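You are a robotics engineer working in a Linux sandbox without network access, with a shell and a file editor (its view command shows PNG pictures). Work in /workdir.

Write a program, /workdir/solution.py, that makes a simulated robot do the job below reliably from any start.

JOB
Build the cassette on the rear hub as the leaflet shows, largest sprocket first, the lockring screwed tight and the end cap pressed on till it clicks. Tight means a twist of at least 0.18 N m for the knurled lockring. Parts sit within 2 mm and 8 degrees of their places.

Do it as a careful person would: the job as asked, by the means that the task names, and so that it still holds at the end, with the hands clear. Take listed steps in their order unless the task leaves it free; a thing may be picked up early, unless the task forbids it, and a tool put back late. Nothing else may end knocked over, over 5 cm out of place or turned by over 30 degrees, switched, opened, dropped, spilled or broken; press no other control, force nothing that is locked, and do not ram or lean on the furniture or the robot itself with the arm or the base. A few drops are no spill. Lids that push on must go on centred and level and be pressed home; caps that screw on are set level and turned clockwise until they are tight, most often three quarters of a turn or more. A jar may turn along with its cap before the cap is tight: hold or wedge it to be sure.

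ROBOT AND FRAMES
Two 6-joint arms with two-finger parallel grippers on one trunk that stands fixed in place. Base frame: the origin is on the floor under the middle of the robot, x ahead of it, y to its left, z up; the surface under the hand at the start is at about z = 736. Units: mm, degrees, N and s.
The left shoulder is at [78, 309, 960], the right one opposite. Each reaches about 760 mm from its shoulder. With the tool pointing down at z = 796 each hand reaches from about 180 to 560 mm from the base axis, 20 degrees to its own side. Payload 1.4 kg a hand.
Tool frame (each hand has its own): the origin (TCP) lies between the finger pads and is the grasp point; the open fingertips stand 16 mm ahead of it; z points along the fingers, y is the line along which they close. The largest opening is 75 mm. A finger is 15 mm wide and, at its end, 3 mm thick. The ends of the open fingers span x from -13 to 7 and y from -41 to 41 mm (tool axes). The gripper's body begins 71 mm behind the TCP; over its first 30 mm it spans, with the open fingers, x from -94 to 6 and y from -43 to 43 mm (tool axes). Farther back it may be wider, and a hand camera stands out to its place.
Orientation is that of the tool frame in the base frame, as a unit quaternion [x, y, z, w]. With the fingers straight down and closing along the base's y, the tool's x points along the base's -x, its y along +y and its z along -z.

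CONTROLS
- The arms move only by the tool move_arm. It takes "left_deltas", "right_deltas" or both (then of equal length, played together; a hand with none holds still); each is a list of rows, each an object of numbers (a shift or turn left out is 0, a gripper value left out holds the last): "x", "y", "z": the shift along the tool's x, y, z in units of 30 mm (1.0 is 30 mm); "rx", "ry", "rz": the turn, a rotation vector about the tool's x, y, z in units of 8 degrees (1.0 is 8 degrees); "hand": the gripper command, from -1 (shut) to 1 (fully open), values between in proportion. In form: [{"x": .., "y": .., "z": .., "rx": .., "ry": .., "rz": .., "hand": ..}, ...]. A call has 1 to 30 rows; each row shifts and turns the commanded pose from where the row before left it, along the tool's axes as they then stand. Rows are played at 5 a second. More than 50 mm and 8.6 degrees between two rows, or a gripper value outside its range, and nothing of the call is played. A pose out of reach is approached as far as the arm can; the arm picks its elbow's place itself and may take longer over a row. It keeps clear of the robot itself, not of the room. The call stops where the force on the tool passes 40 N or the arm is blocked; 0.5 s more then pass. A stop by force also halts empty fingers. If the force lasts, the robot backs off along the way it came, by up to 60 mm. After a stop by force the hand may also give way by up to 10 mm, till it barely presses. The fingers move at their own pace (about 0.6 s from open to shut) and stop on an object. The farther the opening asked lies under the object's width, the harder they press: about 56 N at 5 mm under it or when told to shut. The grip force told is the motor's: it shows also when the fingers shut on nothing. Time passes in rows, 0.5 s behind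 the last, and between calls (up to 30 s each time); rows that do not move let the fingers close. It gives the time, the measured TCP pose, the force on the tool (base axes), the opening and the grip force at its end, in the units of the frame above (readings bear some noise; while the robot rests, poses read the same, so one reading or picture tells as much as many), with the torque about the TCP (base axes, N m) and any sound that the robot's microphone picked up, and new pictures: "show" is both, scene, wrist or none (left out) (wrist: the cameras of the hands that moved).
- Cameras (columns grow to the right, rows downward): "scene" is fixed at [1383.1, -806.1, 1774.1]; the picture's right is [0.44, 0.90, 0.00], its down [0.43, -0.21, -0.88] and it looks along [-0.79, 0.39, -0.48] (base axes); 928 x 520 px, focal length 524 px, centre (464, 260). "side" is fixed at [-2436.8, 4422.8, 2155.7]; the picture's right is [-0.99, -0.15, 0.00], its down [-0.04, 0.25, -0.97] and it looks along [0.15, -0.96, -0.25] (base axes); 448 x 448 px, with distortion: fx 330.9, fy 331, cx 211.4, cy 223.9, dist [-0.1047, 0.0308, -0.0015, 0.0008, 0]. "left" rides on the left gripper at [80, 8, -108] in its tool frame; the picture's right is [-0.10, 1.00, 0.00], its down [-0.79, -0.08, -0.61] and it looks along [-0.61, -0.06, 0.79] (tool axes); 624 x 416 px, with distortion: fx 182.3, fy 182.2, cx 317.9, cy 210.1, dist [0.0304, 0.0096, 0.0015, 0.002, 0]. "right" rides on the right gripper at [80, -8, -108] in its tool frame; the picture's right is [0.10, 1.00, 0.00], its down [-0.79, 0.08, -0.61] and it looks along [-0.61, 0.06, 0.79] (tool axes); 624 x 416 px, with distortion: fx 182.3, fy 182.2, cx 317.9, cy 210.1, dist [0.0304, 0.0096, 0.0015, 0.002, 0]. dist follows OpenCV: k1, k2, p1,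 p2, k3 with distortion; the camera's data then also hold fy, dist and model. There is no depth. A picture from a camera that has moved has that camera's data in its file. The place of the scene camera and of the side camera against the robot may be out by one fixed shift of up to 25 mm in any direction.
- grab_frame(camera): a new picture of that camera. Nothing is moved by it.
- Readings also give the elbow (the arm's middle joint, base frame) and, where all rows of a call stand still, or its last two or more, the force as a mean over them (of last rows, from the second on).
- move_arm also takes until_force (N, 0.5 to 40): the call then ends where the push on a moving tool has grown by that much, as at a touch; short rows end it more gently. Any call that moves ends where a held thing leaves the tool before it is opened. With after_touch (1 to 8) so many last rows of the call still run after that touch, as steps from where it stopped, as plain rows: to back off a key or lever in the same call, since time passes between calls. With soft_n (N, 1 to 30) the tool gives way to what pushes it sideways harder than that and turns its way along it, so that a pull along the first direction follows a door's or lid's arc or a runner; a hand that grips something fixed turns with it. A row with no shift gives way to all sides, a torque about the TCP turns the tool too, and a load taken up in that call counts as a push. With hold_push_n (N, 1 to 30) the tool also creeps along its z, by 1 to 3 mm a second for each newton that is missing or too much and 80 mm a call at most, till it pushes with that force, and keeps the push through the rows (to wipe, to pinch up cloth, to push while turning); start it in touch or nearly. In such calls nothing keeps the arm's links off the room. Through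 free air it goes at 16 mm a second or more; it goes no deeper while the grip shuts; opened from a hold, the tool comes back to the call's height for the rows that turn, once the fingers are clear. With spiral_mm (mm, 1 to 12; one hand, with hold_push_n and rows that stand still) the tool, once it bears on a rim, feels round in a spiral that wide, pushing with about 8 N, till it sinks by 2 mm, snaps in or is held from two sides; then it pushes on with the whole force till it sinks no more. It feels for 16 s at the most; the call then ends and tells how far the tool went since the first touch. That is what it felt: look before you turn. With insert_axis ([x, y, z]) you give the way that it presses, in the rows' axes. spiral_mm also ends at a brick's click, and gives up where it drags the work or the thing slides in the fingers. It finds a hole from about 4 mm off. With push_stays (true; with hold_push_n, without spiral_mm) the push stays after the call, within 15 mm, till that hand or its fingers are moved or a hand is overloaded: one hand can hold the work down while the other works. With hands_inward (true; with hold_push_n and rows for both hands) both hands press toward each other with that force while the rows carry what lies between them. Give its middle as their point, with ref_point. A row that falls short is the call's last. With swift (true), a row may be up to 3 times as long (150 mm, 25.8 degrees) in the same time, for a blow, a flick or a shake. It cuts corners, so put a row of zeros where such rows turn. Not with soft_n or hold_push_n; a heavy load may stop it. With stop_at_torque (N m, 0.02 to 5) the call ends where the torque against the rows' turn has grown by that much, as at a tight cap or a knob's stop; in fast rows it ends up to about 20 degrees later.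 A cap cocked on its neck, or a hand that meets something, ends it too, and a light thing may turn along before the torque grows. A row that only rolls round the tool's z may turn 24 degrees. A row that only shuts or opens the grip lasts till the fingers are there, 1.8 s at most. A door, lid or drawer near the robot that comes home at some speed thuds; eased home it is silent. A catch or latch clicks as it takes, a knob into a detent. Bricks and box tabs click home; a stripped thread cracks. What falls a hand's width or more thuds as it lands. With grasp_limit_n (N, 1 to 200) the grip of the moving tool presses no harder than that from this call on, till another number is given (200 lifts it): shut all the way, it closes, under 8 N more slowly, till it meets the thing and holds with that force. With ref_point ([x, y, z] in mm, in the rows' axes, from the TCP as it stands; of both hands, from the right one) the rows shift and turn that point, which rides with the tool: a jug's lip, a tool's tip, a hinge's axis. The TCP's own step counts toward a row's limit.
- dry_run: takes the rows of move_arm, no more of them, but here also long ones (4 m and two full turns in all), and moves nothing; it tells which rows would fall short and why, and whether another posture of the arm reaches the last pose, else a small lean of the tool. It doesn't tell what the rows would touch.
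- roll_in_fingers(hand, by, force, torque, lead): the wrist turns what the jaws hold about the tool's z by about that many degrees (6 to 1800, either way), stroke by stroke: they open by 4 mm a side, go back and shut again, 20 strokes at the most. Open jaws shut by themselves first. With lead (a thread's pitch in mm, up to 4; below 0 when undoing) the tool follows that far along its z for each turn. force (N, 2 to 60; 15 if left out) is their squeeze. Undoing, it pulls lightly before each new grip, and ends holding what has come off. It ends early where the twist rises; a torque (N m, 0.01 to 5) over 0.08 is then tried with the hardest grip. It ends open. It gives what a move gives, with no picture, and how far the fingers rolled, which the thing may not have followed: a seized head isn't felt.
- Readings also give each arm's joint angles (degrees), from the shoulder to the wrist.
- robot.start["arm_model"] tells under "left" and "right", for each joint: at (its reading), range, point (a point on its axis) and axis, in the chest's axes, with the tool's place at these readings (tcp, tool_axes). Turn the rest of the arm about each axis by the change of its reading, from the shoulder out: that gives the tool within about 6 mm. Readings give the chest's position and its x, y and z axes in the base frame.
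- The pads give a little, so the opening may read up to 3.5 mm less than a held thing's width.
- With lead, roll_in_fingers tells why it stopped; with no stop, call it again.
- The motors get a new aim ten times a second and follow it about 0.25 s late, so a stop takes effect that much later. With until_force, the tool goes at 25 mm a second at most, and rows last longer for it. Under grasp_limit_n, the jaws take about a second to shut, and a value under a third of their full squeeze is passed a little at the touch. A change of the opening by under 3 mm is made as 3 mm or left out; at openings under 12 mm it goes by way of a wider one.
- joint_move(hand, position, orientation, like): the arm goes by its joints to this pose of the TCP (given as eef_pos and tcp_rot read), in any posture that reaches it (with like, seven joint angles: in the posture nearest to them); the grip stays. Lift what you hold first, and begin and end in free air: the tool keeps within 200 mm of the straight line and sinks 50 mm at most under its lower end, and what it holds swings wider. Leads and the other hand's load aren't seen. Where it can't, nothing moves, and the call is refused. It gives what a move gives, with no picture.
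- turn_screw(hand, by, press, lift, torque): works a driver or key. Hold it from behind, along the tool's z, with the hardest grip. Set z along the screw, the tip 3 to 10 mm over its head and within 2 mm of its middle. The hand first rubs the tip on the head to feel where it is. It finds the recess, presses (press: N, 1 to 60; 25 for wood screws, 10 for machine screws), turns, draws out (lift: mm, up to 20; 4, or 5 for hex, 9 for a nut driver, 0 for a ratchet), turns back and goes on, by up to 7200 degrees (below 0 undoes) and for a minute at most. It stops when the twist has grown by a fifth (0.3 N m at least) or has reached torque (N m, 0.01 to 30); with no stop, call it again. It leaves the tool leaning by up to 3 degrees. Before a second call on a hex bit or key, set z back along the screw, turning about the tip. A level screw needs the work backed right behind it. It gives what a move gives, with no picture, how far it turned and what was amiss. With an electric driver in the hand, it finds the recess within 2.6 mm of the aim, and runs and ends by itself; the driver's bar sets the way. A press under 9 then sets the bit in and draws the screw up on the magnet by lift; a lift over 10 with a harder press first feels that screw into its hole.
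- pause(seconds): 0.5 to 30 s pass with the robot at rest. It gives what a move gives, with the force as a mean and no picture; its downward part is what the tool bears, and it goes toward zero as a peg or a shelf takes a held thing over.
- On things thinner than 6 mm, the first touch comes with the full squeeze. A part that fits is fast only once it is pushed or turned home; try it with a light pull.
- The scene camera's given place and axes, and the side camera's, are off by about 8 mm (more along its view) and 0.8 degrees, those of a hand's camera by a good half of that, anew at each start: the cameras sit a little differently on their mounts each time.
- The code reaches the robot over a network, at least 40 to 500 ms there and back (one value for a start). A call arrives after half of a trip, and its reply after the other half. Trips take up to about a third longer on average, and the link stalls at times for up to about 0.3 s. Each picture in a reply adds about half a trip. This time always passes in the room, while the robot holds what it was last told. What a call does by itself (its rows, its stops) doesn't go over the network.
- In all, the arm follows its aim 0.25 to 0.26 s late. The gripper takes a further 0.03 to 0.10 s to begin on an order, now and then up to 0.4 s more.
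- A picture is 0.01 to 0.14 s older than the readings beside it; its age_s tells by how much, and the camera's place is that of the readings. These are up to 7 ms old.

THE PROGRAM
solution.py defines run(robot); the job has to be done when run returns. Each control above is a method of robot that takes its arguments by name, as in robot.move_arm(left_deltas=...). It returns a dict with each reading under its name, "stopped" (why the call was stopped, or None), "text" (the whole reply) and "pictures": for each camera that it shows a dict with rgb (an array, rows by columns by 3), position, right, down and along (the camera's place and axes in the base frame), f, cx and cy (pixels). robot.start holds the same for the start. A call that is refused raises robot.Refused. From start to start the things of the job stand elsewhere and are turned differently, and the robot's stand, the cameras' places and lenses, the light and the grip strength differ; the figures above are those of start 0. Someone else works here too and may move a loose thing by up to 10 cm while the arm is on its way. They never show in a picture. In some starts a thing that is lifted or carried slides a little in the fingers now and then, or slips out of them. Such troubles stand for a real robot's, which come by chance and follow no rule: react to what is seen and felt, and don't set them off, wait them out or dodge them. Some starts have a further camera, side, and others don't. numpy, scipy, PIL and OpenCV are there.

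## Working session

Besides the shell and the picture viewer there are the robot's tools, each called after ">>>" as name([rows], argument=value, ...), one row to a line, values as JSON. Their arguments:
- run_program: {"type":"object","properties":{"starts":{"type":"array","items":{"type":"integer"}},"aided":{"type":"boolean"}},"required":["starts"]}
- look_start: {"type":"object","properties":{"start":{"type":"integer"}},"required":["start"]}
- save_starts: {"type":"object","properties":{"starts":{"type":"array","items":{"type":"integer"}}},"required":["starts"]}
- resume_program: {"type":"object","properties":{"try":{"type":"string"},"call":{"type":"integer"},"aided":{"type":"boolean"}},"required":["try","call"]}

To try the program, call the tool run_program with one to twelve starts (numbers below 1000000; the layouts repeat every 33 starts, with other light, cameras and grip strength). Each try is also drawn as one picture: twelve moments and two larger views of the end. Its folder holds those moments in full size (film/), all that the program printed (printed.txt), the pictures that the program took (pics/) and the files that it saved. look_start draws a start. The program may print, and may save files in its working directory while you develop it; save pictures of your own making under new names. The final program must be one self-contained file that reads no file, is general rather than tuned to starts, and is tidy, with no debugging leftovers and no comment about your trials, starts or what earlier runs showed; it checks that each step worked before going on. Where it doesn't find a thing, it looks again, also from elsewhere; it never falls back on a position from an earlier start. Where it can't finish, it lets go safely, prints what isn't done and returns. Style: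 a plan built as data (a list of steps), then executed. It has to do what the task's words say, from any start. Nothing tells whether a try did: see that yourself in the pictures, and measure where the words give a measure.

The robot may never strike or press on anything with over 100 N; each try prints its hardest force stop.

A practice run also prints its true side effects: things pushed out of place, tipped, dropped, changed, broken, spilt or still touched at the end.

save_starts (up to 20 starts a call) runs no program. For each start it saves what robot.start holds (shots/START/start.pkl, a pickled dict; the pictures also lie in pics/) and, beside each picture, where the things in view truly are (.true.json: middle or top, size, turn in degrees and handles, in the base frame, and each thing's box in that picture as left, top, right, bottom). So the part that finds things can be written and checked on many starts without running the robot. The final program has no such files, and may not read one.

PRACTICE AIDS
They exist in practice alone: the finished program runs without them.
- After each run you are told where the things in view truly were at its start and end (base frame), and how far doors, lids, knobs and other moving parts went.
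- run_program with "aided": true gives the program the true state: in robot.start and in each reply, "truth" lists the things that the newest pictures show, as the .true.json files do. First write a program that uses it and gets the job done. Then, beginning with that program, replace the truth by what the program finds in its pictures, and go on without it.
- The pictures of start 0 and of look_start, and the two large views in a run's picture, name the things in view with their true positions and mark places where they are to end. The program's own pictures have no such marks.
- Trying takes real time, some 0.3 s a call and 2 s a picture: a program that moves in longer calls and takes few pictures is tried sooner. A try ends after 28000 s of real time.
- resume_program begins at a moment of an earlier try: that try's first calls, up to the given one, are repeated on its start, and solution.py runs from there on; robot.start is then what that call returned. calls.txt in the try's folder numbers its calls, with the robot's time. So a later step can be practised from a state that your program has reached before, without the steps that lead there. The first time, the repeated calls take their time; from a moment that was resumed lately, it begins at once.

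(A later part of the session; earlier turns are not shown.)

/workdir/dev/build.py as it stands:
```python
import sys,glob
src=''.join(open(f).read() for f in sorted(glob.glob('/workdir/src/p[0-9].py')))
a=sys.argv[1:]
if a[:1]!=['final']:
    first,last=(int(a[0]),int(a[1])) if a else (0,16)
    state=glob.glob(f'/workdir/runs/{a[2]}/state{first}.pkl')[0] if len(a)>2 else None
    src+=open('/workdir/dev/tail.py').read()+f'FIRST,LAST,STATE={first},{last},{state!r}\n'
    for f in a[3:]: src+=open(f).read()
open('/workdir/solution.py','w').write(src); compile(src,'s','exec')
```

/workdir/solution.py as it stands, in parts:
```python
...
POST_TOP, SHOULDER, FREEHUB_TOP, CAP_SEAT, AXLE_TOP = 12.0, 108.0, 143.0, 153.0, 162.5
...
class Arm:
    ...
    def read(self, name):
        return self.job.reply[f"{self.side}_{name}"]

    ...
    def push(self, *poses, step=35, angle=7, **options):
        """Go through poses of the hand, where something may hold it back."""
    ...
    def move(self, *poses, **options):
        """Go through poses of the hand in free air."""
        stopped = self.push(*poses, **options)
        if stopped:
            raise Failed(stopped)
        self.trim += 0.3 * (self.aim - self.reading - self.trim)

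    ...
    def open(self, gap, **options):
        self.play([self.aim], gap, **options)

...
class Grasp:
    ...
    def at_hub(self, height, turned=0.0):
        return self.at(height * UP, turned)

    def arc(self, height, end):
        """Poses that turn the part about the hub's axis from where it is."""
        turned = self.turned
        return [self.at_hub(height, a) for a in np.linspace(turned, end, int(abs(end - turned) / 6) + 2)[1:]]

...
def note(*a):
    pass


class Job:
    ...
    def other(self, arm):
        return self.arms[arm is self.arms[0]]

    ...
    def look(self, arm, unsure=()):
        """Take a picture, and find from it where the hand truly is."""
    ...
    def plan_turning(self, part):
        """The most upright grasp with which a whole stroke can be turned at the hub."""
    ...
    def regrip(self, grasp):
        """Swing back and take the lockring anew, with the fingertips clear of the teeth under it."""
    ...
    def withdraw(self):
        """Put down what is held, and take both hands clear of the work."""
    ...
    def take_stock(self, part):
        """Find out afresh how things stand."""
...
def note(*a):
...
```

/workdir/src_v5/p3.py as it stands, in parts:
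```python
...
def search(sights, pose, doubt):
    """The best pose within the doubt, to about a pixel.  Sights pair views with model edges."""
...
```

```bash
cd /workdir/dev; cat x_clamp.py; for r in 034_start305 035_start307 036_start305 037_start305 038_start307 039_start307; do echo "#### $r"; grep '^R' ../runs/$r/log.txt | cut -c1-110 | head -60; done
```

```text
def _yaws(job,arm):
    T=job.robot.r.grab_frame(camera=job.other(arm).side)['truth'];D={t['name'][:4]:t for t in T}
    z=''.join('%d'%((t['centre'][2]+sum(t['foot_top_z']))%5) for t in sorted(T,key=lambda t:t['centre'][2]) if t['centre'][2]>800 and ('sprocket' in t['name'] or t['name'][:4]=='free' or t['name'][:4]=='thin' and t['centre'][2]>D['thir']['centre'][2]))
    return 'L%d s%d T%d,%d z%s'%(D['knur']['yaw'],D['free']['yaw'],D['seve']['yaw'],D['sixt']['yaw'],z)
def _run(robot):
    global STROKE
    job=Job(robot);part=job.parts['lockring'];job.take_stock(part);STROKE=0
    def ring(SEQ):
        g=job.plan_turning(part);arm=g.arm
        arm.move(g.at_hub(AXLE_TOP + 12), gap=g.width + 10);job.look(arm);arm.move(g.at_hub(job.top + 14), step=10)
        job.regrip(g);h,t0=g.height,g.turned
        for a,dz in SEQ:
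            arm.push(g.at_hub(h+1+dz,t0-a))
            note('R ring %d M%.2f F%.0f'%(a,arm.read('moment')[2],arm.read('ft_force')[2]),_yaws(job,arm))
        job.let_go(g,40)
    def cog():
        p=job.parts['sprocket 17'];g=job.plan_grasp(p,4,p.pose.p,p.pinches());arm=g.arm;job.take_hold(g);g.yaw=p.pose.yaw;h,t0=g.height,g.turned
        for a in (1.5,3,4.5,0,-1.5,-3,-4.5,0):
            arm.push(g.at_hub(h,t0-a))
            note('R cog %.1f %.1f M%.2f'%(a,t0-g.turned,arm.read('moment')[2]),_yaws(job,arm))
        job.let_go(g,75)
    cog();ring([(-10,0),(-20,0)]);cog();ring([(-10,0),(-20,0)]);cog()
    ring([(-10,0),(-10,-20),(-5,-20),(0,-20),(5,-20),(10,-20),(15,-20),(20,-20),(25,-20),(30,-20),(35,-20),(40,-20),(45,-20),(50,-20),(55,-20),(60,-20),(65,-20)])
    job.withdraw()
#### 034_start305
R start -0.16 {'seve': (-92.0, 856.0), 'knur': (-10.0, 888.0), 'free': (-92.0, 824.0)}
R 2 0.31 0.31 {'seve': (-92.0, 856.0), 'knur': (-10.0, 888.0), 'free': (-92.0, 824.0)}
R 4 0.44 0.60 {'seve': (-92.0, 856.0), 'knur': (-10.0, 888.0), 'free': (-92.0, 824.0)}
R 6 1.87 0.73 {'seve': (-92.0, 856.0), 'knur': (-10.0, 888.0), 'free': (-92.0, 824.0)}
R 8 3.73 0.75 {'seve': (-92.0, 856.0), 'knur': (-10.0, 888.0), 'free': (-93.0, 824.0)}
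R 10 6.04 0.68 {'seve': (-93.0, 856.0), 'knur': (-11.0, 888.0), 'free': (-93.0, 824.0)}
R 12 8.00 0.68 {'seve': (-93.0, 856.0), 'knur': (-11.0, 888.0), 'free': (-93.0, 824.0)}
R 14 10.56 0.57 {'seve': (-93.0, 856.0), 'knur': (-11.0, 888.0), 'free': (-93.0, 824.0)}
R 16 13.01 0.51 {'seve': (-93.0, 856.0), 'knur': (-11.0, 888.0), 'free': (-93.0, 824.0)}
R 18 15.31 0.35 {'seve': (-93.0, 856.0), 'knur': (-11.0, 888.0), 'free': (-93.0, 824.0)}
R 20 17.47 0.38 {'seve': (-93.0, 856.0), 'knur': (-11.0, 888.0), 'free': (-93.0, 824.0)}
R 22 19.09 0.41 {'seve': (-93.0, 856.0), 'knur': (-11.0, 888.0), 'free': (-93.0, 824.0)}
R 24 20.58 0.60 {'seve': (-93.0, 856.0), 'knur': (-11.0, 888.0), 'free': (-93.0, 824.0)}
R 10 10.22 -0.08 {'seve': (-93.0, 856.0), 'knur': (-1.0, 888.0), 'free': (-93.0, 824.0)}
R 0 0.13 -0.10 {'seve': (-93.0, 856.0), 'knur': (9.0, 888.0), 'free': (-93.0, 824.0)}
R -10 -9.57 -0.07 {'seve': (-93.0, 856.0), 'knur': (19.0, 888.0), 'free': (-93.0, 824.0)}
R -20 -19.57 -0.08 {'seve': (-93.0, 856.0), 'knur': (29.0, 888.0), 'free': (-93.0, 824.0)}
R -30 -29.55 -0.05 {'seve': (-93.0, 856.0), 'knur': (39.0, 889.0), 'free': (-93.0, 824.0)}
R -40 -39.27 -0.08 {'seve': (-93.0, 856.0), 'knur': (49.0, 889.0), 'free': (-93.0, 824.0)}
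R -36 -36.81 0.08 {'seve': (-93.0, 856.0), 'knur': (46.0, 889.0), 'free': (-93.0, 824.0)}
R -33 -33.88 0.03 {'seve': (-93.0, 856.0), 'knur': (43.0, 889.0), 'free': (-93.0, 824.0)}
R -30 -30.84 0.04 {'seve': (-93.0, 856.0), 'knur': (40.0, 889.0), 'free': (-93.0, 824.0)}
R -27 -27.78 0.09 {'seve': (-93.0, 856.0), 'knur': (37.0, 889.0), 'free': (-93.0, 824.0)}
R -24 -24.89 0.10 {'seve': (-93.0, 856.0), 'knur': (34.0, 889.0), 'free': (-93.0, 824.0)}
R -21 -21.94 0.08 {'seve': (-93.0, 856.0), 'knur': (31.0, 888.0), 'free': (-93.0, 824.0)}
R -18 -19.15 0.05 {'seve': (-93.0, 856.0), 'knur': (28.0, 888.0), 'free': (-93.0, 824.0)}
R -15 -15.74 0.08 {'seve': (-93.0, 856.0), 'knur': (25.0, 888.0), 'free': (-93.0, 824.0)}
R -12 -13.17 0.06 {'seve': (-93.0, 856.0), 'knur': (23.0, 888.0), 'free': (-93.0, 824.0)}
R -9 -10.10 0.10 {'seve': (-93.0, 856.0), 'knur': (19.0, 888.0), 'free': (-93.0, 824.0)}
R -6 -6.92 0.13 {'seve': (-93.0, 856.0), 'knur': (16.0, 888.0), 'free': (-93.0, 824.0)}
R -3 -3.95 0.11 {'seve': (-93.0, 856.0), 'knur': (13.0, 888.0), 'free': (-93.0, 824.0)}
R 0 -0.94 0.06 {'seve': (-93.0, 856.0), 'knur': (10.0, 888.0), 'free': (-93.0, 824.0)}
R 3 1.72 0.08 {'seve': (-93.0, 856.0), 'knur': (8.0, 888.0), 'free': (-93.0, 824.0)}
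R 6 4.99 0.14 {'seve': (-93.0, 856.0), 'knur': (4.0, 888.0), 'free': (-93.0, 824.0)}
R 9 8.03 0.05 {'seve': (-93.0, 856.0), 'knur': (1.0, 888.0), 'free': (-93.0, 824.0)}
R 12 10.73 0.11 {'seve': (-93.0, 856.0), 'knur': (-1.0, 888.0), 'free': (-93.0, 824.0)}
R 15 14.10 0.10 {'seve': (-93.0, 856.0), 'knur': (-5.0, 888.0), 'free': (-93.0, 824.0)}
R 18 16.83 0.16 {'seve': (-93.0, 856.0), 'knur': (-8.0, 888.0), 'free': (-93.0, 824.0)}
R 21 19.93 0.13 {'seve': (-93.0, 856.0), 'knur': (-11.0, 888.0), 'free': (-93.0, 824.0)}
#### 035_start307
R start 0.03 (141.00,-23.00,-97.00)
R 2 0.15 0.19 (141.00,-23.00,-97.00)
R 4 0.86 0.53 (141.00,-24.00,-97.00)
R 6 2.44 0.59 (141.00,-25.00,-97.00)
R 8 3.98 0.61 (141.00,-26.00,-97.00)
R 4 3.80 -0.04 (141.00,-26.00,-97.00)
R 2 3.80 -0.27 (141.00,-26.00,-97.00)
R 0 2.96 -0.49 (141.00,-26.00,-97.00)
R -2 0.39 -0.42 (141.00,-26.00,-97.00)
R -4 -1.74 -0.34 (141.00,-26.00,-97.00)
R -6 -3.02 -0.47 (141.00,-26.00,-97.00)
R -8 -4.47 -0.55 (141.00,-25.00,-97.00)
R -10 -7.09 -0.49 (142.00,-23.00,-97.00)
R -12 -9.19 -0.49 (142.00,-21.00,-97.00)
R -14 -11.32 -0.42 (142.00,-19.00,-97.00)
R -16 -13.67 -0.39 (142.00,-17.00,-97.00)
R -18 -16.14 -0.32 (142.00,-14.00,-97.00)
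R -20 -18.12 -0.32 (142.00,-12.00,-97.00)
R -22 -20.33 -0.25 (142.00,-10.00,-97.00)
R -24 -22.20 -0.26 (142.00,-8.00,-97.00)
R -26 -24.30 -0.23 (142.00,-6.00,-97.00)
R -22 -23.46 0.17 (142.00,-7.00,-97.00)
R -20 -21.80 0.23 (142.00,-8.00,-97.00)
R -18 -19.94 0.27 (142.00,-10.00,-97.00)
R -16 -17.94 0.31 (142.00,-12.00,-97.00)
R -14 -16.41 0.31 (142.00,-14.00,-97.00)
R -12 -14.44 0.36 (142.00,-16.00,-97.00)
R -10 -12.79 0.37 (142.00,-17.00,-97.00)
R -8 -10.92 0.53 (142.00,-19.00,-97.00)
R -6 -9.06 0.43 (142.00,-21.00,-97.00)
R -4 -7.50 0.54 (142.00,-23.00,-97.00)
R -2 -5.62 0.57 (142.00,-24.00,-97.00)
R 0 -3.72 0.60 (141.00,-26.00,-97.00)
R 2 -1.82 0.65 (141.00,-27.00,-97.00)
R 4 -0.16 0.66 (141.00,-29.00,-97.00)
R 6 1.67 0.71 (141.00,-30.00,-97.00)
R 8 3.35 0.74 (141.00,-32.00,-97.00)
R 10 5.40 0.62 (141.00,-33.00,-97.00)
R 12 7.73 0.64 (139.00,-35.00,-99.00)
R 14 9.10 0.78 (138.00,-37.00,-99.00)
R 16 10.84 0.82 (138.00,-38.00,-99.00)
R 18 12.74 0.84 (138.00,-40.00,-100.00)
R 20 15.41 0.77 (136.00,-42.00,-102.00)
R 22 17.17 0.75 (135.00,-43.00,-102.00)
#### 036_start305
R undo -0.10 elev 148/886/887 knur 79/889/895 free -92/824/906
R do 0.85 elev 146/885/886 knur -11/888/895 free -94/824/906
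R undo -0.07 elev 147/886/887 knur 78/889/895 free -94/824/906
R undo -0.07 elev 147/886/887 knur 167/889/895 free -94/824/906
R undo 0.00 elev 147/886/887 knur -103/889/896 free -94/824/906
R undo -0.06 elev 147/886/887 knur -13/889/896 free -94/824/906
R undo -0.07 elev 147/886/887 knur 76/890/896 free -94/824/906
R undo -0.06 elev 147/886/887 knur 165/890/896 free -94/824/906
R undo -0.07 elev 147/886/887 knur -105/890/897 free -94/824/906
R undo -0.09 elev 147/885/886 knur -14/890/897 free -94/824/906
R undo -0.05 elev 147/885/886 knur 75/891/897 free -94/824/906
R undo -0.11 elev 147/885/886 knur 164/891/898 free -94/824/906
R undo -0.10 elev 147/885/886 knur -108/891/898 free -94/824/906
R undo -0.07 elev 147/885/886 knur -19/892/898 free -94/824/906
R undo -0.08 elev 147/885/886 knur 70/892/899 free -94/824/906
R undo -0.05 elev 147/885/886 knur 158/893/900 free -94/824/906
R undo -0.02 elev 147/885/886 knur -112/894/901 free -94/824/906
R do 0.09 elev 147/885/886 knur 158/891/898 free -94/824/906
R do 0.00 elev 147/885/886 knur 70/891/898 free -94/824/906
R do -0.01 elev 147/885/886 knur -19/891/897 free -94/824/906
R do 0.05 elev 147/885/886 knur -107/891/897 free -94/824/906
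R do 0.03 elev 147/885/886 knur 165/890/897 free -94/824/906
R do 0.01 elev 147/886/887 knur 76/890/897 free -94/824/906
R do 0.06 elev 147/885/886 knur -12/890/896 free -94/824/906
R do 0.09 elev 147/886/887 knur -101/890/896 free -94/824/906
R do 0.08 elev 147/885/886 knur 169/889/896 free -94/824/906
R do 0.11 elev 147/886/887 knur 81/889/895 free -94/824/906
R do 0.10 elev 147/886/887 knur -9/889/895 free -94/824/906
R do 0.07 elev 147/886/887 knur -98/888/895 free -94/824/906
R do 0.63 elev 146/885/886 knur -129/888/895 free -94/824/906
#### 037_start305
R start L-10 s-92 T146,147 z20 k5
R -1 -0.0 M-0.21 F2 L-10 s-92 T146,147 z20 k5
R -2 -0.7 M-0.21 F0 L-9 s-92 T146,147 z20 k5
R -3 -1.5 M-0.30 F2 L-8 s-92 T146,147 z20 k5
R -4 -2.3 M-0.27 F0 L-8 s-92 T146,147 z20 k5
R -5 -3.4 M-0.28 F1 L-7 s-92 T146,147 z20 k5
R -6 -4.8 M-0.33 F2 L-5 s-92 T146,147 z20 k5
R -7 -5.8 M-0.32 F2 L-4 s-92 T146,147 z20 k5
R -10 -9.4 M-0.13 F1 L-1 s-92 T146,148 z29 k5
R -14 -13.4 M-0.08 F2 L3 s-92 T147,148 z29 k5
R -18 -17.3 M-0.11 F-1 L7 s-92 T147,148 z29 k5
R -12 -13.1 M0.07 F2 L3 s-92 T147,148 z29 k5
R -8 -8.9 M0.08 F2 L-1 s-92 T147,148 z29 k5
R -6 -7.1 M0.09 F2 L-3 s-92 T146,147 z29 k5
R -4 -5.1 M0.09 F0 L-5 s-92 T146,147 z29 k5
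R -2 -3.2 M0.12 F1 L-7 s-92 T146,147 z29 k5
R -1 -2.3 M0.14 F1 L-8 s-92 T146,147 z29 k5
R 0 -1.7 M0.26 F2 L-8 s-92 T146,147 z20 k5
R 1 -1.0 M0.30 F0 L-9 s-92 T146,147 z20 k5
R 2 -0.2 M0.45 F0 L-10 s-92 T146,147 z20 k5
R 3 -0.1 M0.54 F-1 L-10 s-92 T146,147 z20 k5
R 4 0.3 M0.59 F-0 L-10 s-92 T146,147 z20 k5
R 5 0.8 M0.66 F0 L-10 s-92 T146,147 z20 k5
R 2 0.7 M0.20 F-0 L-10 s-92 T146,147 z20 k5
R 0 0.5 M-0.16 F0 L-10 s-92 T146,147 z20 k5
R -1 -0.2 M-0.28 F-1 L-9 s-92 T146,147 z20 k5
R -2 -1.0 M-0.27 F0 L-9 s-92 T146,147 z20 k5
R -3 -1.6 M-0.25 F2 L-8 s-92 T146,147 z20 k5
R -4 -2.8 M-0.23 F1 L-7 s-92 T146,147 z20 k5
R -5 -3.5 M-0.28 F2 L-6 s-92 T146,147 z20 k5
R -7 -5.6 M-0.28 F2 L-4 s-92 T146,147 z20 k5
R end L-4 s-92 T146,147 z20 k5
#### 038_start307
R start L-23 s-97 T141,143 z0222213034 k2
R -6 -4.0 M-0.35 F2 L-23 s-97 T141,143 z0222213034 k2
R -12 -9.3 M-0.39 F0 L-20 s-97 T141,143 z0222213034 k2
R -18 -15.4 M-0.36 F-2 L-14 s-97 T142,143 z0222213034 k2
R -24 -22.1 M-0.26 F-1 L-8 s-97 T142,143 z0222223034 k2
R -30 -28.3 M-0.22 F-2 L-1 s-97 T142,143 z0222223134 k2
R -36 -34.5 M-0.18 F-1 L5 s-97 T142,143 z0222223134 k2
R -42 -41.0 M-0.10 F-3 L11 s-97 T142,143 z0222223130 k2
R -48 -46.9 M-0.10 F-1 L17 s-97 T142,143 z0222223130 k2
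R -54 -52.9 M-0.08 F0 L23 s-97 T142,143 z0222223130 k2
R -60 -58.7 M-0.07 F0 L29 s-97 T143,143 z0222223231 k2
R -54 -54.3 M0.12 F-2 L25 s-97 T142,143 z0222223130 k2
R -48 -48.3 M0.05 F3 L19 s-97 T142,143 z0222223130 k2
R -42 -42.9 M0.08 F3 L13 s-97 T142,143 z0222223130 k2
R -36 -36.9 M0.11 F1 L7 s-97 T141,143 z0222223130 k2
R -30 -30.6 M0.14 F4 L1 s-97 T141,143 z0222223134 k2
R -24 -25.7 M0.17 F2 L-4 s-97 T141,143 z0222223034 k2
R -18 -19.6 M0.28 F1 L-10 s-97 T141,143 z0222213034 k2
R -12 -14.1 M0.36 F0 L-15 s-97 T141,142 z0222213034 k2
R -6 -8.8 M0.52 F-2 L-20 s-97 T141,142 z0222213034 k2
R 0 -3.5 M0.54 F-0 L-26 s-97 T141,142 z0222213034 k2
R 6 1.8 M0.69 F1 L-31 s-97 T141,142 z0222213024 k2
R 12 6.9 M0.82 F4 L-36 s-97 T141,142 z0222213024 k2
R 18 13.9 M0.72 F-1 L-42 s-101 T136,138 z0222213024 k2
R 24 19.9 M0.69 F-1 L-47 s-106 T131,132 z0222213024 k2
R 18 19.4 M-0.18 F-3 L-47 s-106 T131,132 z0222213024 k2
R 12 15.9 M-0.67 F2 L-46 s-105 T133,134 z0222213024 k2
R 6 10.6 M-0.77 F2 L-41 s-101 T137,138 z0222213024 k2
R 0 4.5 M-0.71 F-0 L-36 s-96 T141,143 z0222213024 k2
R -6 -2.0 M-0.66 F-0 L-30 s-91 T147,149 z0222213024 k2
R -12 -7.8 M-0.63 F-1 L-25 s-86 T152,154 z0222213024 k2
R -12 -7.9 M-0.51 F16 L-25 s-86 T152,154 z0222213024 k2
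R -9 -7.9 M-0.06 F16 L-25 s-86 T152,154 z0222213024 k2
R -6 -7.3 M0.29 F15 L-25 s-86 T152,154 z0222213024 k2
R -3 -6.0 M0.50 F16 L-25 s-86 T152,154 z0222213024 k2
R -12 -8.8 M-0.43 F-8 L-22 s-83 T155,156 z0222213024 k2
R -15 -11.8 M-0.49 F-8 L-19 s-80 T158,159 z0222213024 k2
R -12 -11.7 M0.01 F-0 L-20 s-80 T158,159 z0222213024 k2
R -9 -11.4 M0.39 F-0 L-20 s-80 T158,159 z0222213024 k2
R -6 -9.9 M0.67 F1 L-20 s-80 T158,159 z0222213024 k2
R -3 -6.8 M0.63 F-0 L-23 s-83 T155,156 z0222213024 k2
R end L-23 s-83 T155,156 z0222213024 k2
#### 039_start307
R cog 1.5 0.0 M0.24 L-23 s-97 T-96,-97 z0222203424
R cog 3.0 0.1 M0.39 L-23 s-97 T-97,-97 z0222203424
R cog 4.5 0.8 M0.59 L-23 s-97 T-97,-97 z0222203424
R cog 0.0 0.4 M-0.09 L-23 s-97 T-97,-97 z0222203424
R cog -1.5 0.2 M-0.25 L-23 s-97 T-97,-97 z0222203424
R cog -3.0 -0.5 M-0.37 L-22 s-97 T-96,-97 z0222203424
R cog -4.5 -1.7 M-0.43 L-21 s-97 T-95,-95 z0222203424
R cog 0.0 -1.2 M0.15 L-21 s-97 T-95,-96 z0222203424
R ring -10 M-0.34 F0 L-14 s-97 T-95,-96 z022221034
R ring -20 M-0.19 F0 L-3 s-97 T-95,-96 z022222034
R cog 1.5 0.2 M0.12 L-2 s-97 T-95,-96 z0222213034
R cog 3.0 0.9 M0.29 L-3 s-97 T-96,-96 z0222213034
R cog 4.5 2.1 M0.43 L-4 s-97 T-97,-98 z0222213034
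R cog 0.0 1.2 M-0.16 L-3 s-97 T-97,-97 z0222213034
R cog -1.5 0.3 M-0.26 L-2 s-97 T-96,-96 z0222213034
R cog -3.0 -0.6 M-0.46 L-2 s-97 T-95,-95 z0222213034
R cog -4.5 -0.8 M-0.59 L-2 s-97 T-95,-95 z0222213034
R cog 0.0 -0.4 M-0.02 L-2 s-97 T-95,-95 z0222213034
R ring -10 M-0.13 F1 L7 s-97 T-95,-95 z022222130
R ring -20 M-0.07 F-0 L17 s-97 T-95,-95 z022222130
R cog 1.5 0.8 M0.09 L17 s-97 T-96,-96 z0222223130
R cog 3.0 2.3 M0.15 L17 s-97 T-98,-98 z0222223130
R cog 4.5 3.1 M0.21 L17 s-97 T-99,-98 z0222223130
R cog 0.0 1.0 M-0.12 L17 s-97 T-97,-96 z0222223130
R cog -1.5 -0.2 M-0.12 L17 s-97 T-95,-95 z0222223130
R cog -3.0 -1.2 M-0.21 L17 s-97 T-95,-95 z0222223130
R cog -4.5 -1.4 M-0.47 L17 s-97 T-94,-95 z0222223130
R cog 0.0 -0.2 M0.04 L17 s-97 T-95,-96 z0222223130
R ring -10 M-0.07 F3 L26 s-97 T-95,-96 z022222130
R ring -10 M-0.05 F24 L26 s-97 T-95,-96 z022222130
R ring -5 M0.06 F22 L23 s-97 T-95,-96 z022222130
R ring 0 M0.10 F20 L18 s-97 T-95,-96 z022222130
R ring 5 M0.10 F23 L13 s-97 T-95,-96 z022222130
R ring 10 M0.09 F23 L8 s-97 T-95,-96 z022222130
R ring 15 M0.14 F21 L3 s-97 T-95,-96 z022221034
R ring 20 M0.17 F22 L-2 s-97 T-95,-96 z022221034
R ring 25 M0.31 F22 L-6 s-97 T-95,-96 z022221034
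R ring 30 M0.28 F22 L-11 s-97 T-95,-96 z022221034
R ring 35 M0.41 F21 L-15 s-97 T-95,-96 z022221034
R ring 40 M0.45 F22 L-20 s-97 T-95,-96 z022221024
R ring 45 M0.54 F20 L-23 s-97 T-95,-96 z022221024
R ring 50 M0.68 F21 L-28 s-97 T-95,-96 z022221024
R ring 55 M0.78 F19 L-32 s-97 T-95,-96 z022221024
R ring 60 M0.86 F18 L-34 s-97 T-95,-96 z022221024
R ring 65 M0.14 F21 L-39 s-97 T-95,-96 z022221024
```

```bash
cd /workdir/dev; cat > x_map.py <<'EOF'

_codes={}
def _z(job,arm):
    T=job.robot.r.grab_frame(camera=job.other(arm).side);D={t['name'][:4]:t for t in T['truth']}
    z=tuple(int(D[n]['centre'][2]+sum(D[n]['foot_top_z'])-3*(856+5*i)) for i,n in enumerate(('seve','sixt','fift','four','thir','twel','elev')))
    return int(D['knur']['yaw']-D['free']['yaw'])%360,_codes.setdefault(z,chr(97+len(_codes)))
def _run(robot):
    global STROKE
    job=Job(robot);part=job.parts['lockring'];job.take_stock(part)
    g=job.plan_turning(part);arm=g.arm
    arm.move(g.at_hub(AXLE_TOP + 12), gap=g.width + 10);job.look(arm);arm.move(g.at_hub(job.top + 14), step=10)
    for sign,n,step,dz in SEQ:
        for i in range(n):
            STROKE=45*sign;job.regrip(g);h=g.height;R=[_z(job,arm)]
            for a in np.arange(45-step,-46,-step)*sign: arm.push(g.at_hub(h+dz,a));R.append(_z(job,arm))
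            note('R',sign,R[0][0],''.join(r[1] for r in R),R[-1][0],'M%.2f'%arm.read('moment')[2],' '.join('%d%s'%r for r,q in zip(R[1:],R) if r[1]!=q[1]))
            arm.open(g.width+10)
    for k,v in _codes.items(): note('R',v,k)
    job.withdraw()
EOF
python build.py 15 16 033_start307; echo "FIRST,LAST=14,15" >> ../solution.py; cat x_map.py >> ../solution.py; echo "SEQ=[(-1,9,10,1),(1,9,5,-1.5)]" >> ../solution.py
```

```text
(no output)
```

>>> resume_program(try="033_start307", call=832, aided=true)

```text
start 307: the program ran to its end; ended at 1693 s after 632 calls; force stops 0; side effects: none; picture: runs/041_start307/film.png
truly, at the start (base frame, mm): thick spacer middle [470.0, -121.0, 760.0], turned -93.0 degrees; seventeen tooth sprocket middle [597.0, 358.0, 758.0], turned -62.0 degrees; thin spacer middle [379.0, -37.0, 759.0], turned -93.0 degrees; sixteen tooth sprocket middle [405.0, 368.0, 758.0], turned -85.0 degrees; thin spacer middle [375.0, -116.0, 759.0], turned -93.0 degrees; fifteen tooth sprocket middle [496.0, 273.0, 758.0], turned -108.0 degrees; thin spacer middle [371.0, -196.0, 759.0], turned -93.0 degrees; fourteen tooth sprocket middle [396.0, 188.0, 758.0], turned -131.0 degrees; thin spacer middle [466.0, -201.0, 759.0], turned -93.0 degrees; thirteen tooth sprocket middle [587.0, 178.0, 758.0], turned -154.0 degrees; thin spacer middle [560.0, -206.0, 759.0], turned -93.0 degrees; twelve tooth sprocket middle [501.0, 363.0, 758.0], turned -177.0 degrees; thin spacer middle [565.0, -126.0, 759.0], turned -93.0 degrees; eleven tooth sprocket middle [400.0, 278.0, 758.0], turned 160.0 degrees; knurled lockring middle [474.0, -42.0, 760.0], turned -3.0 degrees; axle end cap middle [569.0, -46.0, 760.0],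 turned -3.0 degrees
truly, at the end (base frame, mm): seventeen tooth sprocket middle [487.0, 74.0, 859.0], turned -96.0 degrees; sixteen tooth sprocket middle [487.0, 74.0, 864.0], turned -97.0 degrees; thin spacer middle [487.0, 74.0, 886.0], turned -85.0 degrees; fifteen tooth sprocket middle [487.0, 74.0, 869.0], turned -156.0 degrees; fourteen tooth sprocket middle [487.0, 74.0, 874.0], turned -156.0 degrees; thin spacer middle [487.0, 74.0, 881.0], turned -74.0 degrees; thirteen tooth sprocket middle [487.0, 74.0, 879.0], turned -157.0 degrees; twelve tooth sprocket middle [487.0, 74.0, 883.0], turned 142.0 degrees; eleven tooth sprocket middle [487.0, 74.0, 888.0], turned 141.0 degrees; knurled lockring middle [487.0, 74.0, 891.0], turned -26.0 degrees; axle end cap middle [569.0, -47.0, 760.0], turned -3.0 degrees; freehub stand middle [487.0, 74.0, 827.0], turned -97.0 degrees; cassette kit board middle [480.0, 73.0, 757.0], turned -93.0 degrees; folded blue t-shirt middle [639.0, -403.0, 785.0], turned -93.0 degrees; folded blue t-shirt middle [641.0, -402.0, 764.0], turned -92.0 degrees; blue t-shirt middle [698.0, 561.0, 765.0], its own corners (two of the hem, then the upper outer ends) [[620.0, 558.0, 735.0], [693.0, 564.0, 735.0], [743.0, 457.0, 734.0], [648.0, 639.0, 734.0]], the middle of its top edge [781.0, 532.0, 739.0], 20% lying open
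```

```bash
cd /workdir/runs; grep -E '^R|^!!' 041_start307/log.txt | cut -c1-200
```

```text
R -1 74 aaabccdefg 157 M-0.04 96b 106c 126d 136e 147f 157g
R -1 157 gggddfdddd 246 M-0.09 186d 206f 216d
R -1 246 ddfdddddfd 335 M-0.07 265f 275d 325f 335d
R -1 336 dddddfdddd 65 M-0.07 25f 35d
R -1 65 ddfdddddfd 155 M-0.06 84f 94d 145f 155d
R -1 155 dddddfdddd 244 M-0.06 204f 215d
R -1 244 ddddddddff 334 M-0.07 324f
R -1 334 fddddfffff 64 M-0.09 343d 23f
R -1 64 ffffffffff 153 M-0.08 
R 1 154 fffffffffffffffffff 66 M0.06 
R 1 66 fffffffffffffffdddd 337 M0.09 352d
R 1 337 dddfffffdddddddffff 248 M0.07 323f 298d 263f
R 1 248 ffdddddddfffffddddd 158 M0.06 238d 203f 178d
R 1 158 dddfffffdddddddffff 69 M0.04 144f 119d 84f
R 1 69 ffdddddddfffffddddd 339 M0.09 59d 24f 359d
R 1 339 dddfffffddddddddfff 250 M0.07 324f 299d 259f
R 1 249 fffdddddddfffffdddd 160 M0.08 235d 200f 175d
R 1 159 gggefffffccccbbaaaa 71 M0.58 144e 139f 114c 95b 86a
R a (9,9,9,9,8,7,6)
R b (9,9,9,9,9,7,6)
R c (9,9,9,9,9,8,7)
R d (9,9,9,9,9,8,8)
R e (9,9,9,9,9,9,8)
R f (9,6,6,6,6,6,6)
R g (9,9,9,9,9,9,9)
```

```bash
cd /workdir/dev; cat > x_re.py <<'EOF'

_codes={}
def _z(job,arm):
    T=job.robot.r.grab_frame(camera=job.other(arm).side);D={t['name'][:4]:t for t in T['truth']}
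    z=tuple(int(D[n]['centre'][2]+sum(D[n]['foot_top_z'])-3*(856+5*i)) for i,n in enumerate(('seve','sixt','fift','four','thir','twel','elev')))
    return int(D['knur']['yaw']-D['free']['yaw'])%360,_codes.setdefault(z,chr(97+len(_codes))),int(D['knur']['centre'][2]+sum(D['knur']['foot_top_z']))%100
def _run(robot):
    global STROKE
    job=Job(robot);part=job.parts['lockring'];job.take_stock(part)
    g=job.plan_turning(part);arm=g.arm
    arm.move(g.at_hub(AXLE_TOP + 12), gap=g.width + 10);job.look(arm);arm.move(g.at_hub(job.top + 14), step=10)
    def stroke(a,b,dz,step=0):
        global STROKE
        STROKE=a;job.regrip(g);h=g.height;M=0
        if not step: arm.push(*g.arc(h+dz,b),g.at_hub(h+1,b))
        else:
            R=[_z(job,arm)];Ms=[]
            for t in np.linspace(a,b,int(abs(b-a)/step)+1)[1:]:
                arm.push(g.at_hub(h+dz,t));R.append(_z(job,arm));M=arm.read('moment')[2]
                if M>0.17: Ms.append('%d:%.2f'%(R[-1][0],M))
                if M>0.52: break
            note('R  ',R[0][0],''.join(r[1] for r in R),R[-1][0],'|',' '.join('%d%s%d'%r for r,q in zip(R,[(0,0,0)]+R) if r[1:]!=q[1:]),'|',' '.join(Ms))
        arm.open(g.width+10);return M>0.52
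    for extra,dz in SEQ:
        for i in range(13): stroke(-45,45,1)
        if extra: stroke(-45,extra-45,1)
        note('R start',_z(job,arm),'dz',dz)
        stroke(45,-45,dz,5)
        for i in range(10): stroke(45,-45,-1.5)
        for i in range(4):
            if stroke(45,-45,-1.5,5 if i==0 else 3): break
    for k,v in _codes.items(): note('R',v,k)
    job.withdraw()
EOF
python build.py 15 16 033_start307; echo "FIRST,LAST=14,15" >> ../solution.py; cat x_re.py >> ../solution.py; echo "SEQ=[(0,-1.5),(0,1),(20,1),(40,-5)]" >> ../solution.py
```

```text
(no output)
```

>>> resume_program(try="033_start307", call=832, aided=true)

```text
start 307: the program ran to its end; ended at 2836 s after 1233 calls; force stops 0; side effects: none; picture: runs/042_start307/film.png
truly, at the start (base frame, mm): thick spacer middle [470.0, -121.0, 760.0], turned -93.0 degrees; seventeen tooth sprocket middle [597.0, 358.0, 758.0], turned -62.0 degrees; thin spacer middle [379.0, -37.0, 759.0], turned -93.0 degrees; sixteen tooth sprocket middle [405.0, 368.0, 758.0], turned -85.0 degrees; thin spacer middle [375.0, -116.0, 759.0], turned -93.0 degrees; fifteen tooth sprocket middle [496.0, 273.0, 758.0], turned -108.0 degrees; thin spacer middle [371.0, -196.0, 759.0], turned -93.0 degrees; fourteen tooth sprocket middle [396.0, 188.0, 758.0], turned -131.0 degrees; thin spacer middle [466.0, -201.0, 759.0], turned -93.0 degrees; thirteen tooth sprocket middle [587.0, 178.0, 758.0], turned -154.0 degrees; thin spacer middle [560.0, -206.0, 759.0], turned -93.0 degrees; twelve tooth sprocket middle [501.0, 363.0, 758.0], turned -177.0 degrees; thin spacer middle [565.0, -126.0, 759.0], turned -93.0 degrees; eleven tooth sprocket middle [400.0, 278.0, 758.0],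 turned 160.0 degrees; knurled lockring middle [474.0, -42.0, 760.0], turned -3.0 degrees; axle end cap middle [569.0, -46.0, 760.0], turned -3.0 degrees
truly, at the end (base frame, mm): seventeen tooth sprocket middle [488.0, 74.0, 859.0], turned -97.0 degrees; sixteen tooth sprocket middle [488.0, 74.0, 864.0], turned -97.0 degrees; thin spacer middle [488.0, 74.0, 886.0], turned -87.0 degrees; fifteen tooth sprocket middle [488.0, 74.0, 869.0], turned -156.0 degrees; fourteen tooth sprocket middle [488.0, 74.0, 874.0], turned -157.0 degrees; thin spacer middle [488.0, 74.0, 881.0], turned -76.0 degrees; thirteen tooth sprocket middle [488.0, 74.0, 879.0], turned -158.0 degrees; twelve tooth sprocket middle [488.0, 74.0, 883.0], turned 141.0 degrees; eleven tooth sprocket middle [488.0, 74.0, 888.0], turned 141.0 degrees; knurled lockring middle [488.0, 74.0, 891.0], turned -129.0 degrees; axle end cap middle [569.0, -47.0, 760.0], turned -3.0 degrees; freehub stand middle [488.0, 74.0, 827.0], turned -97.0 degrees; cassette kit board middle [480.0, 73.0, 757.0], turned -93.0 degrees; folded blue t-shirt middle [639.0, -403.0, 785.0], turned -93.0 degrees; folded blue t-shirt middle [641.0, -402.0, 764.0], turned -92.0 degrees; blue t-shirt middle [698.0, 561.0, 765.0], its own corners (two of the hem, then the upper outer ends) [[620.0, 558.0, 735.0], [693.0, 564.0, 735.0], [743.0, 457.0, 734.0], [648.0, 639.0, 734.0]], the middle of its top edge [781.0, 532.0, 739.0], 20% lying open
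```

```bash
cd /workdir/runs; grep -E '^R|^!!' 042_start307/log.txt | cut -c1-220
```

```text
R start (154,a,83) dz -1.50
R   154 aaaaaaaaaaaaaaaaaaa 66 | 154a83 150a82 139a83 130a82 115a81 | 
R   250 bbbbbbbbbbbbccdddbb 161 | 250b74 190c74 185c73 180d73 175d72 166b72 | 
R   160 beeeeeaaaa 139 | 160b72 158e72 143a72 | 143:0.24 141:0.19 139:0.35 139:0.83
R start (222,a,83) dz 1
R   223 aaaaaaaaaaaaaaaaaaa 135 | 223a89 219a85 214a82 209a83 204a82 180a81 | 
R   322 bbbbbbbbbbbbbccdddb 233 | 322b74 257c74 253c73 248d72 233b72 | 
R   233 bbeeeeeeeeefgggggggg 179 | 233b72 228e72 201f72 198g72 | 204:0.18 198:0.25 195:0.24 193:0.35 190:0.32 187:0.40 184:0.32 182:0.46 179:0.55
R start (286,a,83) dz 1
R   287 aaaaaaaaaaaaaaaaaaa 199 | 287a83 282a82 272a83 267a82 257a83 243a82 233a81 | 
R   26 bbbbbbbbbbbbbbbcccd 296 | 26b74 311c74 301c73 296d72 | 
R   295 ddddbdeeeeeeaaa 257 | 295d72 284b72 281d72 278e72 261a72 | 261:0.27 258:0.32 257:0.76
R start (13,a,83) dz -5
R   14 aaaaaaaaaaaaaaaaaaa 286 | 14a83 5a82 0a83 355a82 335a81 | 
R   115 bbbbbbbaaaaabccdddb 25 | 115b74 81a74 55b74 50c74 46c73 40d72 25b72 | 
R   25 bbaaaaaaaahhffggggggg 328 | 25b72 20a72 356h72 351f72 345g72 | 14:0.21 11:0.22 9:0.25 6:0.27 3:0.32 0:0.29 353:0.19 351:0.24 348:0.25 345:0.27 342:0.33 340:0.32 337:0.38 334:0.40 332:0.52 328:0.54
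R a (9,6,6,6,6,6,6)
R b (9,9,9,9,9,8,8)
R c (9,9,9,9,9,9,9)
R d (9,9,9,9,9,9,8)
R e (9,9,9,9,9,8,7)
R f (9,9,9,9,9,7,6)
R g (9,9,9,9,8,7,6)
R h (9,9,9,9,9,8,6)
```

```bash
cd /workdir/dev; python - <<'EOF'
s=open('x_re.py').read()
s=s.replace("stroke(45,-45,dz,5)","stroke(45,-45,dz)")
s=s.replace("if M>0.17: Ms.append('%d:%.2f'%(R[-1][0],M))","Ms.append('%d'%np.clip(M*20,0,9))")
s=s.replace("""' '.join('%d%s%d'%r for r,q in zip(R,[(0,0,0)]+R) if r[1:]!=q[1:]),'|',' '.join(Ms))""","""' '.join('%d%s'%r[:2] for r,q in zip(R[1:],R) if r[1]!=q[1]),'|',''.join(Ms))""")
s=s.replace("_codes={}","_codes={(9,6,6,6,6,6,6):'_',(9,9,9,9,9,8,8):'b',(9,9,9,9,9,9,9):'c',(9,9,9,9,9,9,8):'d',(9,9,9,9,9,8,7):'e',(9,9,9,9,9,7,6):'f',(9,9,9,9,8,7,6):'g',(9,9,9,9,9,8,6):'h'}")
open('x_re.py','w').write(s)
EOF
python build.py 15 16 033_start307; echo "FIRST,LAST=14,15" >> ../solution.py; cat x_re.py >> ../solution.py; echo "SEQ=[(e,-1.5) for e in (7,14,21,28,35,42,49,56,3,17)]" >> ../solution.py
```

```text
(no output)
```

>>> resume_program(try="033_start307", call=832, aided=true)

```text
start 307: the program ran to its end; ended at 5197 s after 2714 calls; force stops 0; side effects: none; picture: runs/043_start307/film.png
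truly, at the start (base frame, mm): thick spacer middle [470.0, -121.0, 760.0], turned -93.0 degrees; seventeen tooth sprocket middle [597.0, 358.0, 758.0], turned -62.0 degrees; thin spacer middle [379.0, -37.0, 759.0], turned -93.0 degrees; sixteen tooth sprocket middle [405.0, 368.0, 758.0], turned -85.0 degrees; thin spacer middle [375.0, -116.0, 759.0], turned -93.0 degrees; fifteen tooth sprocket middle [496.0, 273.0, 758.0], turned -108.0 degrees; thin spacer middle [371.0, -196.0, 759.0], turned -93.0 degrees; fourteen tooth sprocket middle [396.0, 188.0, 758.0], turned -131.0 degrees; thin spacer middle [466.0, -201.0, 759.0], turned -93.0 degrees; thirteen tooth sprocket middle [587.0, 178.0, 758.0], turned -154.0 degrees; thin spacer middle [560.0, -206.0, 759.0], turned -93.0 degrees; twelve tooth sprocket middle [501.0, 363.0, 758.0], turned -177.0 degrees; thin spacer middle [565.0, -126.0, 759.0], turned -93.0 degrees; eleven tooth sprocket middle [400.0, 278.0, 758.0], turned 160.0 degrees; knurled lockring middle [474.0, -42.0, 760.0], turned -3.0 degrees; axle end cap middle [569.0, -46.0, 760.0], turned -3.0 degrees
truly, at the end (base frame, mm): seventeen tooth sprocket middle [489.0, 74.0, 859.0], turned -96.0 degrees; sixteen tooth sprocket middle [489.0, 74.0, 864.0], turned -96.0 degrees; thin spacer middle [489.0, 73.0, 886.0], turned -89.0 degrees; fifteen tooth sprocket middle [489.0, 74.0, 869.0], turned -156.0 degrees; fourteen tooth sprocket middle [489.0, 74.0, 874.0], turned -156.0 degrees; thin spacer middle [490.0, 73.0, 881.0], turned -77.0 degrees; thirteen tooth sprocket middle [489.0, 73.0, 879.0], turned -159.0 degrees; twelve tooth sprocket middle [489.0, 73.0, 883.0], turned 141.0 degrees; eleven tooth sprocket middle [489.0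, 73.0, 888.0], turned 140.0 degrees; knurled lockring middle [489.0, 73.0, 891.0], turned 31.0 degrees; axle end cap middle [570.0, -47.0, 760.0], turned -3.0 degrees; freehub stand middle [489.0, 73.0, 827.0], turned -97.0 degrees; cassette kit board middle [481.0, 72.0, 757.0], turned -93.0 degrees; folded blue t-shirt middle [639.0, -403.0, 785.0], turned -93.0 degrees; folded blue t-shirt middle [641.0, -402.0, 764.0], turned -92.0 degrees; blue t-shirt middle [698.0, 561.0, 765.0], its own corners (two of the hem, then the upper outer ends) [[620.0, 558.0, 735.0], [693.0, 564.0, 735.0], [743.0, 457.0, 734.0], [648.0, 639.0, 734.0]], the middle of its top edge [781.0, 532.0, 739.0], 20% lying open
```

```bash
cd /workdir/runs; grep -E '^R|^!!' 043_start307/log.txt | cut -c1-220
```

```text
R start (159,_,83) dz -1.50
R   249 bbbbbbbbbbbccdddbee 160 | 195c 185d 170b 165e | 111112111111102002
R   160 eeeeee__ 144 | 144_ | 1212289
R start (237,_,83) dz -1.50
R   338 bbbbbbbbbbbbbccd___ 248 | 273c 264d 259_ | 110211211110111111
R   248 ____eeeeeehhhfgggggggg 189 | 238e 220h 211f 208g | 232122223233455579999
R start (288,_,83) dz -1.50
R   25 bbbbbbbbbbbbbcdddbb 295 | 321c 316d 301b | 122222211012121211
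R   295 beeeeeeeeehggggggggg 242 | 293e 266h 264g | 1111222333455667899
R start (1,_,83) dz -1.50
R   95 bbbbbbbbbbbbcddd___ 6 | 35c 30d 15_ | 211112111211211022
R   6 ___eeeeehhfgggggggg 315 | 358e 342h 337f 334g | 332023233436567999
R start (77,_,83) dz -1.50
R   182 bbbbbbbbbbbbbbcccdd 93 | 113c 98d | 111111101211011112
R   93 ddbb_________ 62 | 88b 82_ | 111134455559
R start (191,_,83) dz -1.50
R   292 bbbbbbbbbbbbbccdddb 202 | 227c 217d 202b | 111111111111211011
R   202 bb_______eheffgggggggg 144 | 198_ 177e 174h 171e 168f 162g | 233335452234445487999
R start (271,_,83) dz -1.50
R   7 bbbbbbbbb_____dddbb 278 | 323_ 298d 283b | 111111111111212211
R   274 eeee____ 256 | 263_ | 0115559
R start (27,_,83) dz -1.50
R   123 _bbbbbbbbbbbccdddbb 34 | 119b 64c 54d 39b | 112111111111111110
R   34 beeee________ 12 | 31e 21_ | 112244460679
R start (92,_,83) dz -1.50
R   185 bbbbbbbbbbbccdddbbe 95 | 130c 120d 105b 95e | 101110211111200111
R   93 eeee____ 77 | 83_ | 1324669
R start (174,_,83) dz -1.50
R   274 bbbbbbbbbbbbbccdddb 185 | 210c 200d 185b | 111111111011212111
R   185 bbeeeeeeeeehggggggggg 128 | 179e 153h 150g | 12212222334444567899
R _ (9,6,6,6,6,6,6)
R b (9,9,9,9,9,8,8)
R c (9,9,9,9,9,9,9)
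R d (9,9,9,9,9,9,8)
R e (9,9,9,9,9,8,7)
R f (9,9,9,9,9,7,6)
R g (9,9,9,9,8,7,6)
R h (9,9,9,9,9,8,6)
```

```bash
cd /workdir/dev; cat ed.py; grep -h -o 'heard.*' ../runs/0{33,34,35,36,37,38,39,42,43}_*/log.txt | sed 's/[0-9.]\+/N/g' | sort | uniq -c | sort -rn | head; cat en.py; for f in ../runs/0{28,29,33}_*/log.txt; do awk -v f=$f '/^== step/{s=$3} /^entry/{n[s]++; l[s]=l[s]" "$(NF-1)} END{for(k in n) if(n[k]>3) print substr(f,9,12),k,l[k]}' $f; done | cut -c1-150
```

```text
def sub(f,*pairs):
    f='/workdir/src/'+f+'.py' if '/' not in f else f; s=open(f).read()
    for a,b in zip(pairs[::2],pairs[1::2]):
        if isinstance(a,tuple):
            i=s.index(a[0]); j=s.index(a[1],i+1) if a[1] else len(s); s=s[:i]+b+s[j:]
        else:
            assert s.count(a)==1,(s.count(a),a); s=s.replace(a,b)
    open(f,'w').write(s)
     12 heard: snap
      2 heard: thud stopped in row N (left hand): the held thing left the tool; the commanded pose is now the measured one
import sys,glob,re
for d in sorted(glob.glob('/workdir/runs/%03d_*'%int(sys.argv[1]))):
    o=d[14:];n=0
    for l in open(d+'/log.txt'):
        if l.startswith('grasp'): o+=' | '+l[6:].strip().replace('sprocket ','T').replace(' spacer','').replace(' tilt ','')+': '
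        if l.startswith('entry'): n=int(l.split()[1]);o+='.' if n==0 else '';last=n;o+=str(n) if n else ''
        if l.startswith('trial'): o+='' if 'True' in l else 'F'
    print(o)
028_start48/ 12  6.37 9.63 8.20 9.09 9.24 9.04 9.48 9.38 9.09 8.17 8.18 7.48 7.90 7.81 9.34
033_start312 2  7.56 10.58 10.18 11.01 10.85 10.55 10.43 10.43 10.58 10.65 10.80 10.69 10.01 10.00 9.84 0.38
```

```bash
cd /workdir/dev; grep -m2 '^held' ../runs/033_start312/log.txt; python - <<'EOF'
import glob,re,numpy as np
L=[]
for f in sorted(glob.glob('/workdir/runs/02[6-9]_*/log.txt')+glob.glob('/workdir/runs/03[0-3]_*/log.txt')):
    held=[];step=None
    for l in open(f):
        if l.startswith('== step'): step=l.split()[2]
        if l.startswith('held'):
            v=[float(x) for x in re.search(r'\[(.*?)\]',l)[1].split()];held.append(np.hypot(v[3],v[4]))
        if l.startswith('entry 0'): L.append((held[-2],f[14:26],step,held[-1]))
a=np.array([x[0] for x in L]);print(len(a),np.percentile(a,[50,90,95,99]))
for x in L:
    if x[0]>3: print('%.1f'%x[0],x[1],x[2],'%.1f'%x[3])
EOF
```

```text
held thick spacer (#10,#12) (0.68,0.69,0.69,0.60) 0 [0.8 -1.0 186.3 -0.0 0.1] -0.00 slip [0.3 -0.0 -0.0 -0.0 -0.0 -0.0]
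held thick spacer (#13,#14) (0.70,0.71,0.72,0.55) 0 [-0.5 -0.0 142.4 -0.1 0.2] -0.00 slip [0.2 0.0 -0.0 -0.0 0.0 -0.0]
504 [0.2236068  0.67082039 2.63665196 9.60494218]
3.1 026_start13/ 6 0.2
3.8 026_start21/ 4 2.0
3.5 026_start21/ 8 2.3
3.3 026_start46/ 6 0.1
5.2 026_start46/ 12 1.2
4.4 028_start21/ 6 4.6
3.0 028_start21/ 12 0.3
9.7 028_start48/ 12 9.0
9.6 028_start48/ 12 9.5
8.1 028_start48/ 12 8.2
8.4 028_start48/ 12 7.9
3.1 028_start89/ 4 0.9
4.8 028_start89/ 8 1.2
3.8 030_start21/ 6 3.0
3.5 030_start46/ 12 0.3
6.2 031_start24/ 0 6.1
11.2 033_start312 2 11.0
11.0 033_start312 2 10.5
11.0 033_start312 2 10.6
10.8 033_start312 2 10.0
```

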